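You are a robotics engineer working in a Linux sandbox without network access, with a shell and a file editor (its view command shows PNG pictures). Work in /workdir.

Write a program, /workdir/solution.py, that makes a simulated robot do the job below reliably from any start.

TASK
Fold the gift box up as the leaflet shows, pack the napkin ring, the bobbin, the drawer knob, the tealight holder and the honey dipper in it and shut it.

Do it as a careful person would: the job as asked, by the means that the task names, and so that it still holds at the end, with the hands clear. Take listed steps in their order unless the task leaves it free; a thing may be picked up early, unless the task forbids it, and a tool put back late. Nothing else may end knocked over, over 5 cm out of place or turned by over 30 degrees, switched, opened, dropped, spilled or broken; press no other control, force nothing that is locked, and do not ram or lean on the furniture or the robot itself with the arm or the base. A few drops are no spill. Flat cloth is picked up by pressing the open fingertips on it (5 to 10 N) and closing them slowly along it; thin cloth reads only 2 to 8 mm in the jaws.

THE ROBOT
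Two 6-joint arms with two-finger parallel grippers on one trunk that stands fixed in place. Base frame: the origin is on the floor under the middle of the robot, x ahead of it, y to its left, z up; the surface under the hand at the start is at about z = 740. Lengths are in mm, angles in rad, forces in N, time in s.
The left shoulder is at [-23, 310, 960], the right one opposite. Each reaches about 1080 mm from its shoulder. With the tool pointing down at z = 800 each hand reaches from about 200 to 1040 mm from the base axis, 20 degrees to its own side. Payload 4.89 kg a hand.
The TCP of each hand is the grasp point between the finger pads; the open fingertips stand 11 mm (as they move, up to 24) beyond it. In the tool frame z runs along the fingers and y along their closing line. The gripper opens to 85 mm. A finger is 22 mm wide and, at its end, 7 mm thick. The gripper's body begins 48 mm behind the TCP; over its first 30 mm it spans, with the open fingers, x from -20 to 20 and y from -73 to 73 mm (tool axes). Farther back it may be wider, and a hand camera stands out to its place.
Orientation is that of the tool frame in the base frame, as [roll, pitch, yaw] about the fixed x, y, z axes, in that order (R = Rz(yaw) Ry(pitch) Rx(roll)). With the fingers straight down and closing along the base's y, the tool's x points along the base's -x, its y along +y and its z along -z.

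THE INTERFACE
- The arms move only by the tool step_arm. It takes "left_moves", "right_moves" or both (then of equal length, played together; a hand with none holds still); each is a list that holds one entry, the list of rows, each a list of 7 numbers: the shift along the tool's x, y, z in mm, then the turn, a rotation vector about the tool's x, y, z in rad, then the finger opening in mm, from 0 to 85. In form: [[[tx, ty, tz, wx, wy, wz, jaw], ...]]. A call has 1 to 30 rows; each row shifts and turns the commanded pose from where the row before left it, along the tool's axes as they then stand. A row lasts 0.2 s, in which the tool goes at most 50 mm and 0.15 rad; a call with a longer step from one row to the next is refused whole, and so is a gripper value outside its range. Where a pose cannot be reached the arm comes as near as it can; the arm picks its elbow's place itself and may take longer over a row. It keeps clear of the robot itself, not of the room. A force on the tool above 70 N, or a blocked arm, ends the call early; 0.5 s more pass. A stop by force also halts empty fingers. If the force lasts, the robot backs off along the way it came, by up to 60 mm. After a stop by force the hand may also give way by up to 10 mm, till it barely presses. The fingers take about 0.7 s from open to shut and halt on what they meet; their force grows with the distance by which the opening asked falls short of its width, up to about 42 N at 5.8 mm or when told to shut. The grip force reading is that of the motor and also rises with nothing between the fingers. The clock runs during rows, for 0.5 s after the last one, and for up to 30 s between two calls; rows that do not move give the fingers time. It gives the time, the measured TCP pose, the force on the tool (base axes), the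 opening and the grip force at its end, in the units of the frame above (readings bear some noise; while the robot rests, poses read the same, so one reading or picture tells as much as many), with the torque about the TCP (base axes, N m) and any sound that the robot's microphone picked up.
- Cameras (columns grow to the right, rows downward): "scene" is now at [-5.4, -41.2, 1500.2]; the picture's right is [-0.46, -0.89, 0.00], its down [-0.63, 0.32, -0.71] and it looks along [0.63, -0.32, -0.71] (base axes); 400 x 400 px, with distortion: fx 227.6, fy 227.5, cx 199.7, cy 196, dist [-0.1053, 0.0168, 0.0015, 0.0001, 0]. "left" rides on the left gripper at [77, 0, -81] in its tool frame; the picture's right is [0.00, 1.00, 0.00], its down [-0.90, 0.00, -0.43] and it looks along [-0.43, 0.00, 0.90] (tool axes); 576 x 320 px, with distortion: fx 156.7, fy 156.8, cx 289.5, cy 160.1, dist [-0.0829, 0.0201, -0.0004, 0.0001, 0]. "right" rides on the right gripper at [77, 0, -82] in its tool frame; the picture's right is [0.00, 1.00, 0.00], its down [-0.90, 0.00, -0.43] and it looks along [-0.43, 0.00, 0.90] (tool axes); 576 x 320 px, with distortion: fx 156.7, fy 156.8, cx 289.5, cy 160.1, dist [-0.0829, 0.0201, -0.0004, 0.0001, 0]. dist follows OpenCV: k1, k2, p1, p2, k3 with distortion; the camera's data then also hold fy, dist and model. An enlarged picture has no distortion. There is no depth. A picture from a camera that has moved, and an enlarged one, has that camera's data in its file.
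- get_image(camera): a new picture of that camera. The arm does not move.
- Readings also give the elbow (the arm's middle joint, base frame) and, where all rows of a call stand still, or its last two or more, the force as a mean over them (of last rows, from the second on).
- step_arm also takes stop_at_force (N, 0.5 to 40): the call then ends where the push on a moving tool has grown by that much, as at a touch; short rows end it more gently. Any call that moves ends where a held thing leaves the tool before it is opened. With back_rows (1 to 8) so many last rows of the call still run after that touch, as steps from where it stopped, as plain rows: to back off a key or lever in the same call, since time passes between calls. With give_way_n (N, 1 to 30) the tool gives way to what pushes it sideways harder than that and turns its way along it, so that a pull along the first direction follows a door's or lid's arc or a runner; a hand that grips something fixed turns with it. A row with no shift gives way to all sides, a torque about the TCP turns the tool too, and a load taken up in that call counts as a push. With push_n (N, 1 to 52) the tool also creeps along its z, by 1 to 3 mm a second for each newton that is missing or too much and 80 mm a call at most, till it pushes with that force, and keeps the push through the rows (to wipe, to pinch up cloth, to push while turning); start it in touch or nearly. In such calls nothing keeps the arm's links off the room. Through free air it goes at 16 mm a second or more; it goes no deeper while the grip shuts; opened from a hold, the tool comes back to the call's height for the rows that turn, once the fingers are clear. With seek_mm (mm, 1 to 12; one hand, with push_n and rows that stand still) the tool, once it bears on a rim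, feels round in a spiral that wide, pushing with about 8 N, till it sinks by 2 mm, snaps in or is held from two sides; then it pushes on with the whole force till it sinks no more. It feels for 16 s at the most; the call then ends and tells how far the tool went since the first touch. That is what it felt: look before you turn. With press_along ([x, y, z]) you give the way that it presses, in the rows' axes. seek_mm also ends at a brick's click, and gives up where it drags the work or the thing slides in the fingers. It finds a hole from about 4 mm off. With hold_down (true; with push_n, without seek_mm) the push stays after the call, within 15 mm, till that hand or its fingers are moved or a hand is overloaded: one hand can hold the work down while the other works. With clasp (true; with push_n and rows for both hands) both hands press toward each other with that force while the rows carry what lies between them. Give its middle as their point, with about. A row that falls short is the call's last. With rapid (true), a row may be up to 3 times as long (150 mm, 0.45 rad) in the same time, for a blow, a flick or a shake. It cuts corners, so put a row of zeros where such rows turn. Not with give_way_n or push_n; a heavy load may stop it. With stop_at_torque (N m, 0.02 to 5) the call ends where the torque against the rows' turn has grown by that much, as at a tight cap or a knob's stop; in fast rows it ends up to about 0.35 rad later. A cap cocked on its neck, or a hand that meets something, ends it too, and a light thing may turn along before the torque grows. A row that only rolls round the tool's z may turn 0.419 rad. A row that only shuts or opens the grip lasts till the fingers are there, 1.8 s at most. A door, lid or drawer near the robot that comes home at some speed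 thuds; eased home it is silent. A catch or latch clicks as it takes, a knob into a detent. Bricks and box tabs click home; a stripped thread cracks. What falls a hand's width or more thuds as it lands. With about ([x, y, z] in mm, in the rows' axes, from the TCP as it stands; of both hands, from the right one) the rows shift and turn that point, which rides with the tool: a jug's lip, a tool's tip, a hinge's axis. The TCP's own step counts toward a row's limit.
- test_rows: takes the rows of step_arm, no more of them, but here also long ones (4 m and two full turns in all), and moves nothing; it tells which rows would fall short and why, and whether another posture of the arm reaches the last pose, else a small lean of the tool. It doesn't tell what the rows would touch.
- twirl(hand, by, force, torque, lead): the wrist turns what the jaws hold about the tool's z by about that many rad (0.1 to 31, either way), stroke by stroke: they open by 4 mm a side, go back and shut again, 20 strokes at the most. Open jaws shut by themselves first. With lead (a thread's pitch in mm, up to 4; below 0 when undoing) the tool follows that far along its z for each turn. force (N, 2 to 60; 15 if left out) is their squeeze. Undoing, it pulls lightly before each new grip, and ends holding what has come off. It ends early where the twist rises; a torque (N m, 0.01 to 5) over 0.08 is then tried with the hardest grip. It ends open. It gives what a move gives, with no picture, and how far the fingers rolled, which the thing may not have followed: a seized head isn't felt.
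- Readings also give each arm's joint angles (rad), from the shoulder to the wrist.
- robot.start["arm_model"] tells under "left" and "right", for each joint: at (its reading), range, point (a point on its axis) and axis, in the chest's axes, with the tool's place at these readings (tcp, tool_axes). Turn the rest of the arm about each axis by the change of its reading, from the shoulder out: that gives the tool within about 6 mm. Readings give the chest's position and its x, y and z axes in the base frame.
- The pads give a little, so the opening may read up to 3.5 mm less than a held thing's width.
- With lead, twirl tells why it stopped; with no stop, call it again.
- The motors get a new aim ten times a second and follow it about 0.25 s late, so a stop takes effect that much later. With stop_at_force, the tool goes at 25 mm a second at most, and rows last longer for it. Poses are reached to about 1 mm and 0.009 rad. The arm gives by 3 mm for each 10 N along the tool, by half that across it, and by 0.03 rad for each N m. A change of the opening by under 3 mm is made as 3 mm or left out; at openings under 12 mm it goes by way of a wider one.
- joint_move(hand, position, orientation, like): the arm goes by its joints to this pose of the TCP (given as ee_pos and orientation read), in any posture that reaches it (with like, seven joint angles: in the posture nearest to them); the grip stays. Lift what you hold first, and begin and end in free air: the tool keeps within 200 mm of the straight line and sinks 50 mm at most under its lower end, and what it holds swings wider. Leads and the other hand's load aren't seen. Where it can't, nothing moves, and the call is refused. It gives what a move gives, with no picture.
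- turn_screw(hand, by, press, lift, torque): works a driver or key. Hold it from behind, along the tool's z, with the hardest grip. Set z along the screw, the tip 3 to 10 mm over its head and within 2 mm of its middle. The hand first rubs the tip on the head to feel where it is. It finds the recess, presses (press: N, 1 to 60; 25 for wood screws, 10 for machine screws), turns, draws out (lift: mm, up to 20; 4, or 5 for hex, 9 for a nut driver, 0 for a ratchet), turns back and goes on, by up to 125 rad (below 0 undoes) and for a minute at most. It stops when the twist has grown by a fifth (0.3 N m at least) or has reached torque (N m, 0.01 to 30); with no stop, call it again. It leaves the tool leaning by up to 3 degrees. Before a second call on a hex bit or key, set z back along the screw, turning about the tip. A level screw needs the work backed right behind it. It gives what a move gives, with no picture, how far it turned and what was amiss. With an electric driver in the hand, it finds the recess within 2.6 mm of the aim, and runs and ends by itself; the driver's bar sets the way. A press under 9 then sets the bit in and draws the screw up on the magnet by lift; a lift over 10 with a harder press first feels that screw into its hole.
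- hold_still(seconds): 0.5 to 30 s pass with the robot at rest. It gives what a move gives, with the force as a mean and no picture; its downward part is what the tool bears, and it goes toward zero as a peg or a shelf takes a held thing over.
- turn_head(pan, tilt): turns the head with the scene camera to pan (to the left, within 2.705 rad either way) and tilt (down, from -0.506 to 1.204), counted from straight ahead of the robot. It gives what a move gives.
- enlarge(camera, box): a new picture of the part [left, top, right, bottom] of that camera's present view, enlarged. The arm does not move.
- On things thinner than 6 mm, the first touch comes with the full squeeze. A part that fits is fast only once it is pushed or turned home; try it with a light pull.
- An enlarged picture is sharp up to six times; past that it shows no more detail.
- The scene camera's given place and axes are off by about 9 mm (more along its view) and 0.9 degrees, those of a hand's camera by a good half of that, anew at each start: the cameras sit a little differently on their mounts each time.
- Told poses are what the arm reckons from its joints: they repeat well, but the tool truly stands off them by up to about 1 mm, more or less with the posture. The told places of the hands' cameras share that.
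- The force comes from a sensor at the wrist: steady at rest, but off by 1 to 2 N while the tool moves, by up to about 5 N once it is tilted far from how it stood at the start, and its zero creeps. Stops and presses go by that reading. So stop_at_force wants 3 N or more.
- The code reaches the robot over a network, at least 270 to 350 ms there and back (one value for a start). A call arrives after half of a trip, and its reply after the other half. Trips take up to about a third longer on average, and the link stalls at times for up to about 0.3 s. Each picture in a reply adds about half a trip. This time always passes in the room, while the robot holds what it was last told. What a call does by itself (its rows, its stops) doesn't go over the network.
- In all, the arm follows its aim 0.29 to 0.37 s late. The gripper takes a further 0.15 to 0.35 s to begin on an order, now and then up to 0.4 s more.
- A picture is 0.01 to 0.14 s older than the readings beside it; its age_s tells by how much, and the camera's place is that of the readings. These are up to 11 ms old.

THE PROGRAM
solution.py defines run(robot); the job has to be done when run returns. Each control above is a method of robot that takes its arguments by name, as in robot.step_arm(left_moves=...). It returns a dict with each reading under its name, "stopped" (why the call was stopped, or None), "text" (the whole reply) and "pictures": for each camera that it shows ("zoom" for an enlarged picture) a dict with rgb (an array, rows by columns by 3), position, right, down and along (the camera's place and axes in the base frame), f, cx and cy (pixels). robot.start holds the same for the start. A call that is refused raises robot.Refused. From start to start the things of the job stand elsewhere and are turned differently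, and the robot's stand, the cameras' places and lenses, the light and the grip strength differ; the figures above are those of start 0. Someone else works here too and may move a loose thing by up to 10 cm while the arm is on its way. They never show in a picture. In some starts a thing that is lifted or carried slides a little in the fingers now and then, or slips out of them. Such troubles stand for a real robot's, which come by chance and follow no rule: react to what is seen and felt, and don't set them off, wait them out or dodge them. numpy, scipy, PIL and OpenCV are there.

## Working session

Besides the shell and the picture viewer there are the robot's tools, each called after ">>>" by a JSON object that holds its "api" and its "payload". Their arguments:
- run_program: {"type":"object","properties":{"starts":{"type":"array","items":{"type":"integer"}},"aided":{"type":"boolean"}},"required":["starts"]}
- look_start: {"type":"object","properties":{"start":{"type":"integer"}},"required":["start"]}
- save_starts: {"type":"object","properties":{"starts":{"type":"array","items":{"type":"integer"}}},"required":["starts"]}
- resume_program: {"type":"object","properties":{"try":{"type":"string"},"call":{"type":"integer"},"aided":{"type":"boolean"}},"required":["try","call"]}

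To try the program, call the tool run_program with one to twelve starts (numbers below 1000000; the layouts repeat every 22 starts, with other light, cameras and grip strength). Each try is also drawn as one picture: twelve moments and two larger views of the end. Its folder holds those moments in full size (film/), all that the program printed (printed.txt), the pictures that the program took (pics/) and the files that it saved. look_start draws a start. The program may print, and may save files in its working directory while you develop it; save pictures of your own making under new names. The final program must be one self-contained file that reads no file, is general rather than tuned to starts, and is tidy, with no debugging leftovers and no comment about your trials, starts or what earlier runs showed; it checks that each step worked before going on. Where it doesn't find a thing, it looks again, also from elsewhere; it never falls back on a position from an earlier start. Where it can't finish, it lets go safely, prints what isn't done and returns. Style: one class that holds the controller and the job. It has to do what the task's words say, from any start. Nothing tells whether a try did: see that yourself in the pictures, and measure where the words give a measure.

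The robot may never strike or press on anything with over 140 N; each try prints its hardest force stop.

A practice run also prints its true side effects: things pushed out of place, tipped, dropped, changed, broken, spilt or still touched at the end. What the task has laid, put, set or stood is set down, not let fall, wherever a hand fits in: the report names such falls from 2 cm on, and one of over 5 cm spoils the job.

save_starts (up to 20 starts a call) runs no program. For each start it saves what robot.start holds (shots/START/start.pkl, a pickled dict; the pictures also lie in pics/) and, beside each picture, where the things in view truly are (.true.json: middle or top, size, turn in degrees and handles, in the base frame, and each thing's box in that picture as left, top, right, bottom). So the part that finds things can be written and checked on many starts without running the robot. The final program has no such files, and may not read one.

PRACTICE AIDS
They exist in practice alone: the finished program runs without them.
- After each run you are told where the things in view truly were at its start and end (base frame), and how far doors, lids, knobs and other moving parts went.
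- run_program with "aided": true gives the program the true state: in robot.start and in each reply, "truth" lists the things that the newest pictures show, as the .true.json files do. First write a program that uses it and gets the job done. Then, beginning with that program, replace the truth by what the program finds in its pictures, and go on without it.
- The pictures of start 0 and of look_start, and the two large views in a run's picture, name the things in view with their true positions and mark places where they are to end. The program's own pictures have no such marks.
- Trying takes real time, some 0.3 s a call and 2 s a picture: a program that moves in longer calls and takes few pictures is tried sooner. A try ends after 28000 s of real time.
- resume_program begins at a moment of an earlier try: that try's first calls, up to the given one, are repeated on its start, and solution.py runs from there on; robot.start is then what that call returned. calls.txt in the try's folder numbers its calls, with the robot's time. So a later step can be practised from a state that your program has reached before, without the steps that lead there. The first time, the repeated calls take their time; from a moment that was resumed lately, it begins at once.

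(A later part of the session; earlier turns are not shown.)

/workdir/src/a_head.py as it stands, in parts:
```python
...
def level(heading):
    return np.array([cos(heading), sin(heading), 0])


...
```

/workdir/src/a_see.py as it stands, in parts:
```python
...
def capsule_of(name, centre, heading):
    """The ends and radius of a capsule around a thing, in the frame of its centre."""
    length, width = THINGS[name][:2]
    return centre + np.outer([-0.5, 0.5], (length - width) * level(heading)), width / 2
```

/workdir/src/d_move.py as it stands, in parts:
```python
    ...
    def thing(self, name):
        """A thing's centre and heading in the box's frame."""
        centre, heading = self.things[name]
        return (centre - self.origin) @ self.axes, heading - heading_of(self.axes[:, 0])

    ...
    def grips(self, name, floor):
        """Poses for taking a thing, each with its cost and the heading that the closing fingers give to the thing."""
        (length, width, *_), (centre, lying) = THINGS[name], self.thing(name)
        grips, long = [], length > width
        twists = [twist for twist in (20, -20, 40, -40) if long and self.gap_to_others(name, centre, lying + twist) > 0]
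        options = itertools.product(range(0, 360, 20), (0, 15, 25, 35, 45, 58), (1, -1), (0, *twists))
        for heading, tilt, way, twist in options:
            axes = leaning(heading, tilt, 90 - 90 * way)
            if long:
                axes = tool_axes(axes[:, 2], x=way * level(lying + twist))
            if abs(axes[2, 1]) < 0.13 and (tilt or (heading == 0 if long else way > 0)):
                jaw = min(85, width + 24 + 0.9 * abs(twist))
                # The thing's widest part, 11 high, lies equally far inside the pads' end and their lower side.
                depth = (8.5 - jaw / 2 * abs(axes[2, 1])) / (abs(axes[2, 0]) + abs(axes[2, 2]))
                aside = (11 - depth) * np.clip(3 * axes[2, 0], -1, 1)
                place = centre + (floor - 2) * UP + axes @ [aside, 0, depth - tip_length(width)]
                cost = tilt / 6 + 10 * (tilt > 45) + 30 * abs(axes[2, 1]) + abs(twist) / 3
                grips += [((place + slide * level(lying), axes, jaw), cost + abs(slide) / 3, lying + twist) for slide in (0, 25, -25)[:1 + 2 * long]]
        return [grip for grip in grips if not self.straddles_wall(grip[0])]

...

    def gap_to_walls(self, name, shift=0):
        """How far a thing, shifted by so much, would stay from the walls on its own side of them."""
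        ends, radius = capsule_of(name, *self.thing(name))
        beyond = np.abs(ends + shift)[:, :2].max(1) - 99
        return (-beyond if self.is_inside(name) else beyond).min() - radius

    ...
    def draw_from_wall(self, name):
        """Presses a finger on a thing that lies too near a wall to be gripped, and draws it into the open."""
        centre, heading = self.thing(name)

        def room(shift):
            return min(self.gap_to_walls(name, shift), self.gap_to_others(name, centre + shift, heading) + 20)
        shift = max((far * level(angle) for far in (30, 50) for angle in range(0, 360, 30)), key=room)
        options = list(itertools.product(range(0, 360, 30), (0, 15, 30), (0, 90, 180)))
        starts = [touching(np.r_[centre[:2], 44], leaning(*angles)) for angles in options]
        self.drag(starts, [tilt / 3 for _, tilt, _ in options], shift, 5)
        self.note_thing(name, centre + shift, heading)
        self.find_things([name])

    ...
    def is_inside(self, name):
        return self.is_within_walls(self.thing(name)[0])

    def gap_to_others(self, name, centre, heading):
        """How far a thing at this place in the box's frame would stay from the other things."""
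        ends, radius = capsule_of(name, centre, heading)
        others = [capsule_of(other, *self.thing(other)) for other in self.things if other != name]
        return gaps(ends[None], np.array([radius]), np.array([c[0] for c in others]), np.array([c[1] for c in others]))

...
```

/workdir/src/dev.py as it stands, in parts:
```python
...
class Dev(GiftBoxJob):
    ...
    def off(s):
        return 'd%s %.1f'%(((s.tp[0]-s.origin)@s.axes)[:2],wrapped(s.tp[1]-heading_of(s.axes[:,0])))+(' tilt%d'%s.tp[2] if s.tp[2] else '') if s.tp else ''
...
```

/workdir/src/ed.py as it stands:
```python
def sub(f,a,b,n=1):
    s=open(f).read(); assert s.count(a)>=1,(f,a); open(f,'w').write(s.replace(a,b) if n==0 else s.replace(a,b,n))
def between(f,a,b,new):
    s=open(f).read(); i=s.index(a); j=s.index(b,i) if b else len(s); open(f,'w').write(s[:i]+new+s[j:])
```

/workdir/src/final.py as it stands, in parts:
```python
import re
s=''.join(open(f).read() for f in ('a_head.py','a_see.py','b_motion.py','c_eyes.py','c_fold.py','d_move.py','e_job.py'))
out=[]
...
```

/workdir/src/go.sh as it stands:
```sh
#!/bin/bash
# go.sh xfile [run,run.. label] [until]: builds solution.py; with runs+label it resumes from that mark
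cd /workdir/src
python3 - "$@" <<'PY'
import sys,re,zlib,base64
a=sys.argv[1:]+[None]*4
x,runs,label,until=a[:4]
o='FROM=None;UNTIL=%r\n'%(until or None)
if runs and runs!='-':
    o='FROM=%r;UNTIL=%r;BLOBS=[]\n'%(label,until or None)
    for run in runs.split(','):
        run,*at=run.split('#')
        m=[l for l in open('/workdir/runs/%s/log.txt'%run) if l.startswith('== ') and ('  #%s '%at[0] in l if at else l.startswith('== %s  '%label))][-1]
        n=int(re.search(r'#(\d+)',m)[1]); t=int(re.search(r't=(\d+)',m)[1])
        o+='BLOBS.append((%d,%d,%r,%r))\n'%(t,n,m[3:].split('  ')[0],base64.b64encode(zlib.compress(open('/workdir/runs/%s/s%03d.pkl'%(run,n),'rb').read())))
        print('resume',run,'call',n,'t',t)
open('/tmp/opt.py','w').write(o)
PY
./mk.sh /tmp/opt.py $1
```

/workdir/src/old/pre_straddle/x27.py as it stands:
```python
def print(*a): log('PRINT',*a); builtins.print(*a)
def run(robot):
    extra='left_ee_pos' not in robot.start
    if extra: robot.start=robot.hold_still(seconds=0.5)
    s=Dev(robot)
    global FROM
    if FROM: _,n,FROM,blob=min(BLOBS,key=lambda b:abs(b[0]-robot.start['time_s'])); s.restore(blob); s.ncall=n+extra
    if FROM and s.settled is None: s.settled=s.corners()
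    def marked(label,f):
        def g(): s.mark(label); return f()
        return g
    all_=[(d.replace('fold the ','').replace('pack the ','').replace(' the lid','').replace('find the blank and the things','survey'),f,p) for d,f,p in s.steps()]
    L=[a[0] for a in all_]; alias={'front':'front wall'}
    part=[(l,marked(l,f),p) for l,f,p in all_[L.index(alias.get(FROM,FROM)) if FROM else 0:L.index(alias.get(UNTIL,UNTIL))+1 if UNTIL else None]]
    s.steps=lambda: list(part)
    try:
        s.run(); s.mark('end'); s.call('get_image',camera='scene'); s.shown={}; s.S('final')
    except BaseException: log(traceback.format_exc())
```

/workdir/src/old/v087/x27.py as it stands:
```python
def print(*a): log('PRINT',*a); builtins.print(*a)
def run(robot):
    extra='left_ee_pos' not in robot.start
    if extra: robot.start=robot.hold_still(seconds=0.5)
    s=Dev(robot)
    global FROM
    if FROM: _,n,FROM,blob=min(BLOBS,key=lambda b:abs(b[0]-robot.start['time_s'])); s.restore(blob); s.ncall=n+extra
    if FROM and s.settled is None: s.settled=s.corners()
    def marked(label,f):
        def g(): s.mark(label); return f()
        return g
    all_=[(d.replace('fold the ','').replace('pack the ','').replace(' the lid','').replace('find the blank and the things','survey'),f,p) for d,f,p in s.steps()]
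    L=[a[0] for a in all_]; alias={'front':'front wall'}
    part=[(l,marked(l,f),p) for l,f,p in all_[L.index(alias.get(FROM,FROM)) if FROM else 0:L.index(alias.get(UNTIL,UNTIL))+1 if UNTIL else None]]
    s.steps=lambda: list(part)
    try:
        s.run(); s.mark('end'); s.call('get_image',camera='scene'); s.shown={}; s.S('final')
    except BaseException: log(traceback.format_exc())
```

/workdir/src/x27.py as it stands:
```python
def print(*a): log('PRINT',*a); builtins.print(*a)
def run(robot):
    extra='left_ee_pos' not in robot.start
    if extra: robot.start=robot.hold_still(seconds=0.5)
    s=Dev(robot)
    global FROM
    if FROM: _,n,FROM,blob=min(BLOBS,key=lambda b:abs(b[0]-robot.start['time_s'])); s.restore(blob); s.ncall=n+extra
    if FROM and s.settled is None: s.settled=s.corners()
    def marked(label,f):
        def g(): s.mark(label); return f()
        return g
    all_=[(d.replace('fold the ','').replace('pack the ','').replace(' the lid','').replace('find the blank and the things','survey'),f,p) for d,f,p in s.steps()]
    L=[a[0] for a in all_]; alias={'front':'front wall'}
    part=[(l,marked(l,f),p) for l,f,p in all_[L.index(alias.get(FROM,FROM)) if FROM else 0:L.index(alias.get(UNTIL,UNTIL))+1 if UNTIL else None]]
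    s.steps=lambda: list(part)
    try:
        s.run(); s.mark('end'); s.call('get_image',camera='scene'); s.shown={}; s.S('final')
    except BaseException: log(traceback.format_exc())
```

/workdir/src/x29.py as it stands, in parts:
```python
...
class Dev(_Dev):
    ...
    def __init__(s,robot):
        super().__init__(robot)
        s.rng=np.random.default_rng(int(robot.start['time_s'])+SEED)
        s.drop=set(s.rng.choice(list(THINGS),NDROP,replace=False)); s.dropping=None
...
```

>>> {"api": "resume_program", "payload": {"try": "090_start500031", "call": 218, "aided": true}}

```text
start 500031: the program ran to its end; ended at 978 s after 197 calls; force stops 0; side effects: none; picture: runs/095_start500031/film.png
truly, at the start (base frame, mm): gift box middle [572.0, -210.0, 741.0], turned 2.0 degrees; napkin ring middle [588.0, -507.0, 751.0], turned -19.0 degrees; gift box inside top [572.0, -209.0, 743.0], turned 2.0 degrees; bobbin middle [582.0, -607.0, 752.0], turned -6.0 degrees; drawer knob middle [480.0, -469.0, 752.0], turned -159.0 degrees; tealight holder middle [787.0, -407.0, 751.0], turned -83.0 degrees; honey dipper middle [879.0, -551.0, 751.0], turned -16.0 degrees; gift box back wall middle [567.0, -85.0, 741.0], turned to -0.0 degrees (shut 90.0, open 0.0); gift box left back ear middle [447.0, -90.0, 741.0], turned to 0.0 degrees (shut 90.0, open 0.0); gift box lid middle [563.0, 36.0, 741.0], turned to 0.0 degrees (shut 90.0, open 0.0); gift box right back ear middle [688.0, -80.0, 741.0], turned to 0.0 degrees (shut 90.0, open 0.0); gift box left lid wing middle [452.0, 35.0, 741.0], turned to 0.0 degrees (shut 90.0, open 0.0); gift box left side middle [452.0, -215.0, 741.0], turned to 0.0 degrees (shut 90.0, open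 0.0); gift box right lid wing middle [673.0, 43.0, 741.0], turned to 0.0 degrees (shut 90.0, open 0.0); gift box right side middle [693.0, -206.0, 741.0], turned to 0.0 degrees (shut 90.0, open 0.0); gift box lid flap middle [558.0, 152.0, 741.0], turned to 0.0 degrees (shut 90.0, open 0.0)
truly, at the end (base frame, mm): gift box middle [511.0, -116.0, 741.0], turned 5.0 degrees; napkin ring middle [551.0, -108.0, 754.0], turned 30.0 degrees; gift box inside top [510.0, -115.0, 743.0], turned 5.0 degrees; bobbin middle [481.0, -164.0, 760.0], turned -65.0 degrees; drawer knob middle [545.0, -155.0, 755.0], turned -63.0 degrees; tealight holder middle [473.0, -106.0, 754.0], turned -87.0 degrees; honey dipper middle [505.0, -54.0, 753.0], turned 6.0 degrees; vane middle [495.0, 483.0, 768.0], turned -90.0 degrees; vane middle [551.0, 483.0, 768.0], turned -90.0 degrees; vane hub middle [520.0, 655.0, 749.0], turned -90.0 degrees; vane middle [607.0, 483.0, 768.0], turned -90.0 degrees; candle middle [653.0, 625.0, 776.0], turned -90.0 degrees; vane middle [663.0, 483.0, 768.0], turned -90.0 degrees
truly, parts that move: gift box back wall turns from 90 (shut) to 0 (open) degrees: -0 at the start, -0 to 90.5 on the way, 87.4 at the end; gift box left back ear turns from 90 (shut) to 0 (open) degrees: 0 at the start, 0 to 90 on the way, 89.4 at the end; gift box lid turns from 90 (shut) to 0 (open) degrees: 0 at the start, -1.6 to 93.1 on the way, 93.1 at the end; gift box right back ear turns from 90 (shut) to 0 (open) degrees: 0 at the start, 0 to 90.1 on the way, 89.4 at the end; gift box left lid wing turns from 90 (shut) to 0 (open) degrees: 0 at the start, 0 to 98 on the way, 97.8 at the end; gift box left side turns from 90 (shut) to 0 (open) degrees: 0 at the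 start, 0 to 89.3 on the way, 89.3 at the end; gift box right lid wing turns from 90 (shut) to 0 (open) degrees: 0 at the start, 0 to 97.3 on the way, 97 at the end; gift box right side turns from 90 (shut) to 0 (open) degrees: 0 at the start, 0 to 89.3 on the way, 89.3 at the end
Trying again: the honey dipper slipped out of the fingers.
Trying again: the box is not where it was.
Trying again: the tealight holder slipped out of the fingers.
Trying again: the bobbin slipped out of the fingers.
The box is folded, packed and shut.
```

```bash
cd /workdir/runs; d=$(ls -d 095*); grep -nE "PRINT|^pressing|^dragged|FAILED|^set |^lifted|^refind|^down|stop" $d/log.txt | cut -c1-220 | head -70
```

```text
2:refind honey dipper 2.8 [0.4275466832983998] #220 594.8 R [ 382.1 -383.6  107.3] F [0 1 0] j47 d[-0.2  0.9] -0.2 
3:lifted   #223 602.2 R [ 382.9 -383.6  110. ] F [0 0 0] j14 d[-0.2  0.9] -0.2 
4:PRINT DROPPED honey dipper out [  70.9 -118.6]
9:PRINT sought honey dipper [  66.4 -143.    13. ] true [  66.  -143.6   10. ] tilt 72
10:PRINT Trying again: the honey dipper slipped out of the fingers.
16:PRINT sought honey dipper [  65.6 -144.5   13. ] true [  66.  -144.1   10. ] tilt 72
17:refind honey dipper 5.3 [0.2181874388210776] #241 631.5 R [  90.2 -146.7   96.8] F [0 0 0] j85 d[0.6 0.6] 0.0 
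18:refind honey dipper 0.3 [0.14175383224264865] #243 634.1 R [  91.9 -145.3   96.6] F [0 0 1] j85 d[0.6 0.6] 0.0 
19:lifted   #246 641.5 R [  91.5 -145.   108.4] F [0 1 0] j24 d[18.  40.5] 7.9 
21:down     #253 653.5 R [  91.6 -144.9   26.6] F [0 0 1] j24 d[18.  40.5] 7.9 
22:set honey dipper [18.4 -0.6  0. ] #255 657.7 R [  91.8 -145.2  108.1] F [1 1 0] j85 d[18.  40.5] 7.9 
23:PRINT Trying again: the box is not where it was.
24:   fit [259] FAILED [(152, 366)] [1.9 2.7 0.3] d[18.1 40.5] 7.9 lid -0(-1)+-5.3 BW 34(34)+-4.0 | LBE 90(84)
28:pressing #264 675.6 hold14 d[0.2 0.2] -0.1 
29:dragged  #265 677.3 R [-20.8   2.9  26.5] F [ 6  0 11] j0 d[-19.4   3.3] -0.8 BW=33
37:PRINT sought honey dipper [  53.6 -177.9   13. ] true [  52.6 -179.7   10. ] tilt 72
38:refind honey dipper 3.6 [0.33595862940438026] #274 693.5 L [  53.4 -178.   105. ] F [-1  0  0] j47 d[0.5 0.9] 0.1 
39:lifted   #277 701.1 L [  53.9 -177.2  107.5] F [-1  0 -1] j14 d[0.5 0.9] 0.1 
41:down     #283 711.3 L [-0.4 66.3 27.9] F [-1  0  0] j14 d[0.5 0.8] 0.1 
43:set honey dipper [ 1. -3. -3.] #286 716.8 L [ 53.6  -3.1 152.5] F [0 0 0] j85 d[-0.3 -2.3] 0.1 
46:refind tealight holder 2.5 [0.2481952270669731] #288 722.9 R [ 251.  -319.6   98.4] F [0 0 1] j79 d[ 0.1 -2.3] -0.1 
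47:lifted   #291 730.4 R [ 248.4 -318.9  108.9] F [0 0 0] j55 d[ 0.1 -2.3] -0.1 
48:PRINT DROPPED tealight holder out [  74.2 -138.7]
52:PRINT sought tealight holder [  76.6 -137.6   13. ] true [  76.1 -134.6   11. ] tilt 0
53:PRINT Trying again: the tealight holder slipped out of the fingers.
59:PRINT sought tealight holder [  75.7 -138.    13. ] true [  75.8 -134.5   11. ] tilt 0
60:refind tealight holder inf [] #309 758.7 R [  74.9 -138.1   98.3] F [0 0 1] j79 d[0.4 1. ] 0.1 
64:PRINT sought tealight holder [  76.  -137.1   13. ] true [  76.2 -134.9   11. ] tilt 0
65:refind tealight holder 0.0 [0.4] #314 768.1 R [  74.8 -136.9   97.8] F [0 1 1] j79 d[0.6 0.5] 0.2 
66:lifted   #317 775.1 R [  74.9 -136.5  108.9] F [0 1 0] j54 d[0.6 0.5] 0.2 
68:down     #323 785.6 R [-36.7  12.7  25.6] F [0 0 2] j54 d[0.6 0.5] 0.1 
70:set tealight holder [ 1.3 -1.6 -3. ] #326 791.2 R [ 50.8  13.8 152.7] F [0 1 0] j85 d[0.5 1. ] 0.1 
73:refind napkin ring 1.3 [0.6467180187243879] #328 795.9 R [  40.5 -399.4  101.7] F [0 1 1] j68 d[0.6 0.9] -0.0 
74:lifted   #331 803.4 R [  42.9 -398.6  108.9] F [1 1 0] j44 d[0.6 0.9] -0.0 
76:down     #337 814.1 R [41.7  6.8 27.9] F [0 1 0] j44 d[0.5 1. ] 0.1 
78:set napkin ring [-1.6 -1.7 -3. ] #340 819.7 R [ 51.7  13.6 152.8] F [0 0 0] j85 d[0.4 0.9] 0.1 
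80:refind bobbin 1.5 [0.5838667573946703] #342 824.8 R [  27.5 -498.7  103.3] F [1 1 0] j57 d[0.8 0.8] -0.3 
81:lifted   #345 832.2 R [  27.8 -498.5  108.2] F [1 1 0] j32 d[0.8 0.8] -0.3 
82:PRINT DROPPED bobbin side [118.  -14.3]
87:PRINT sought bobbin [188.  228.3  13. ] true [185.5 226.9  17. ] tilt 90
88:PRINT Trying again: the bobbin slipped out of the fingers.
94:PRINT sought bobbin [188.7 228.5  13. ] true [185.6 226.9  17. ] tilt 90
95:refind bobbin 3.2 [0.5899079990300944] #363 864.9 R [187.9 229.7 104.9] F [0 0 0] j57 d[0.2 0.9] -0.0 
96:lifted   #366 872.3 R [187.9 229.5 109.3] F [0 1 0] j25 d[0.2 0.9] -0.0 
98:down     #372 882.9 R [-30.7 -47.3  29.5] F [0 0 1] j25 d[0.5 0.8] 0.1 
100:set bobbin [ 1.2 -1.3 -3. ] #375 891.3 L [ 53.6  -3.4 154.1] F [-1  0 -1] j85 d[-0.4 -2.3] 0.1 
102:refind drawer knob 1.6 [0.5297556394371544] #377 897.7 R [ -62.2 -355.4  104.1] F [1 0 1] j58 d[-0.6 -2.1] 0.2 
103:lifted   #380 905.4 R [ -62.7 -355.3  108. ] F [0 0 0] j33 d[-0.6 -2.1] 0.2 
105:down     #386 916.0 R [ 30.7 -42.2  27.5] F [0 1 0] j33 d[-0.4 -2.2] 0.2 
107:set drawer knob [ 2.6 -1.7 -3. ] #389 922.1 R [ 52.5  17.2 152.9] F [0 0 0] j85 d[0.5 0.8] 0.1 
116:   ! 955.1 stopped in row 4 (left hand): the held thing left the tool; the commanded pose is now the measured one
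123:PRINT The box is folded, packed and shut.
```

```bash
cd /workdir/src; PYTHONPATH=. python3 - <<'E'
from ed import *
sub('d_move.py','''        twists = [twist for twist in (20, -20, 40, -40) if long and self.gap_to_others(name, centre, lying + twist) > 0]
''','''        twists = [twist for twist in (20, -20, 40, -40) if long and self.leeway(name, centre, lying + twist) > 0]
''')
between('d_move.py','    def gap_to_walls(self, name, shift=0):','        options = list(itertools.product(range(0, 360, 30), (0, 15, 30), (0, 90, 180)))','''    def gap_to_walls(self, name, centre, heading):
        """How far a thing at this place in the box's frame would stay from the walls, on its own side of them."""
        ends, radius = capsule_of(name, centre, heading)
        beyond = np.abs(np.linspace(*ends, 5)[:, :2]).max(1) - 99
        return (-beyond if self.is_inside(name) else beyond).min() - radius

    def leeway(self, name, centre, heading):
        """The room that a thing would have at this place; the walls, which give, are kept farther off."""
        return min(self.gap_to_walls(name, centre, heading) - 20, self.gap_to_others(name, centre, heading))

    def is_at_wall(self, name):
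        return self.folds["front wall"] > 80 and self.gap_to_walls(name, *self.thing(name)) < 30

    def draw_from_wall(self, name):
        """Presses a finger on a thing that lies too near a wall to be gripped, and draws it into the open."""
        centre, heading = self.thing(name)
        shifts = [far * level(angle) for far in (30, 50) for angle in range(0, 360, 30)]
        shift = max(shifts, key=lambda shift: self.leeway(name, centre + shift, heading))
''')
E
grep -n "def between" -A4 ed.py; cat ed.py; sed -n '/def gap_to_walls/,/def peer/p' d_move.py; cat /workdir/my/sum.sh; grep -n "gap_to_walls" *.py
```

```text
3:def between(f,a,b,new):
4-    s=open(f).read(); i=s.index(a); j=s.index(b,i) if b else len(s); open(f,'w').write(s[:i]+new+s[j:])
def sub(f,a,b,n=1):
    s=open(f).read(); assert s.count(a)>=1,(f,a); open(f,'w').write(s.replace(a,b) if n==0 else s.replace(a,b,n))
def between(f,a,b,new):
    s=open(f).read(); i=s.index(a); j=s.index(b,i) if b else len(s); open(f,'w').write(s[:i]+new+s[j:])
    def gap_to_walls(self, name, centre, heading):
        """How far a thing at this place in the box's frame would stay from the walls, on its own side of them."""
        ends, radius = capsule_of(name, centre, heading)
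        beyond = np.abs(np.linspace(*ends, 5)[:, :2]).max(1) - 99
        return (-beyond if self.is_inside(name) else beyond).min() - radius

    def leeway(self, name, centre, heading):
        """The room that a thing would have at this place; the walls, which give, are kept farther off."""
        return min(self.gap_to_walls(name, centre, heading) - 20, self.gap_to_others(name, centre, heading))

    def is_at_wall(self, name):
        return self.folds["front wall"] > 80 and self.gap_to_walls(name, *self.thing(name)) < 30

    def draw_from_wall(self, name):
        """Presses a finger on a thing that lies too near a wall to be gripped, and draws it into the open."""
        centre, heading = self.thing(name)
        shifts = [far * level(angle) for far in (30, 50) for angle in range(0, 360, 30)]
        shift = max(shifts, key=lambda shift: self.leeway(name, centre + shift, heading))
        options = list(itertools.product(range(0, 360, 30), (0, 15, 30), (0, 90, 180)))
        starts = [touching(np.r_[centre[:2], 44], leaning(*angles)) for angles in options]
        self.drag(starts, [tilt / 3 for _, tilt, _ in options], shift, 5)
        self.note_thing(name, centre + shift, heading)
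        self.find_things([name])

    def peer(self):
#!/bin/bash
# sum.sh runprefix: digest of each try
for d in /workdir/runs/$1*; do echo "## $(basename $d)"; grep -E '^== |PRINT|WRONG|NOT YET|Traceback|Error|passed its|heard|^final|^stopped|FAILED|left the tool' $d/log.txt | sed -E 's/stops so far: [0-9]+, the hardest at [0-9]+ N//; s/ \(the readings are from.*//; s/; the commanded.*//; s/  +/ /g; s/^== ([a-z ]+) #([0-9]+) t=.*/=\1#\2/' | python3 -c "
import sys
last=None
for l in sys.stdin:
    l=l.rstrip()
    if l.startswith('='): last=l; continue
    if 'click, click' in l or 'fit [' in l and 'FAILED' in l and '$F'=='' : continue
    print((last or '   ')+' '+l[:${W:-170}]); last=None
"; done
d_move.py:136:    def gap_to_walls(self, name, centre, heading):
d_move.py:144:        return min(self.gap_to_walls(name, centre, heading) - 20, self.gap_to_others(name, centre, heading))
d_move.py:147:        return self.folds["front wall"] > 80 and self.gap_to_walls(name, *self.thing(name)) < 30
```

```bash
cd /workdir/src; sed -i "s/s.rng=np.random.default_rng(int(robot.start\['time_s'\])+SEED)/s.rng=np.random.default_rng(int(robot.start['time_s']+abs(sum(robot.start['left_ee_pos']))*1000)+SEED)/; s/^SEED,NDROP,KINDS=.*/SEED,NDROP,KINDS=3,2,('out','side','front','in','any')/" x29.py; ./go.sh "x29.py x27.py"; tail -3 x29.py
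```

```text
    def draw_from_wall(s,name):
        log('PRINT DRAW',name); super().draw_from_wall(name)
SEED,NDROP,KINDS=3,2,('out','side','front','in','any')
```

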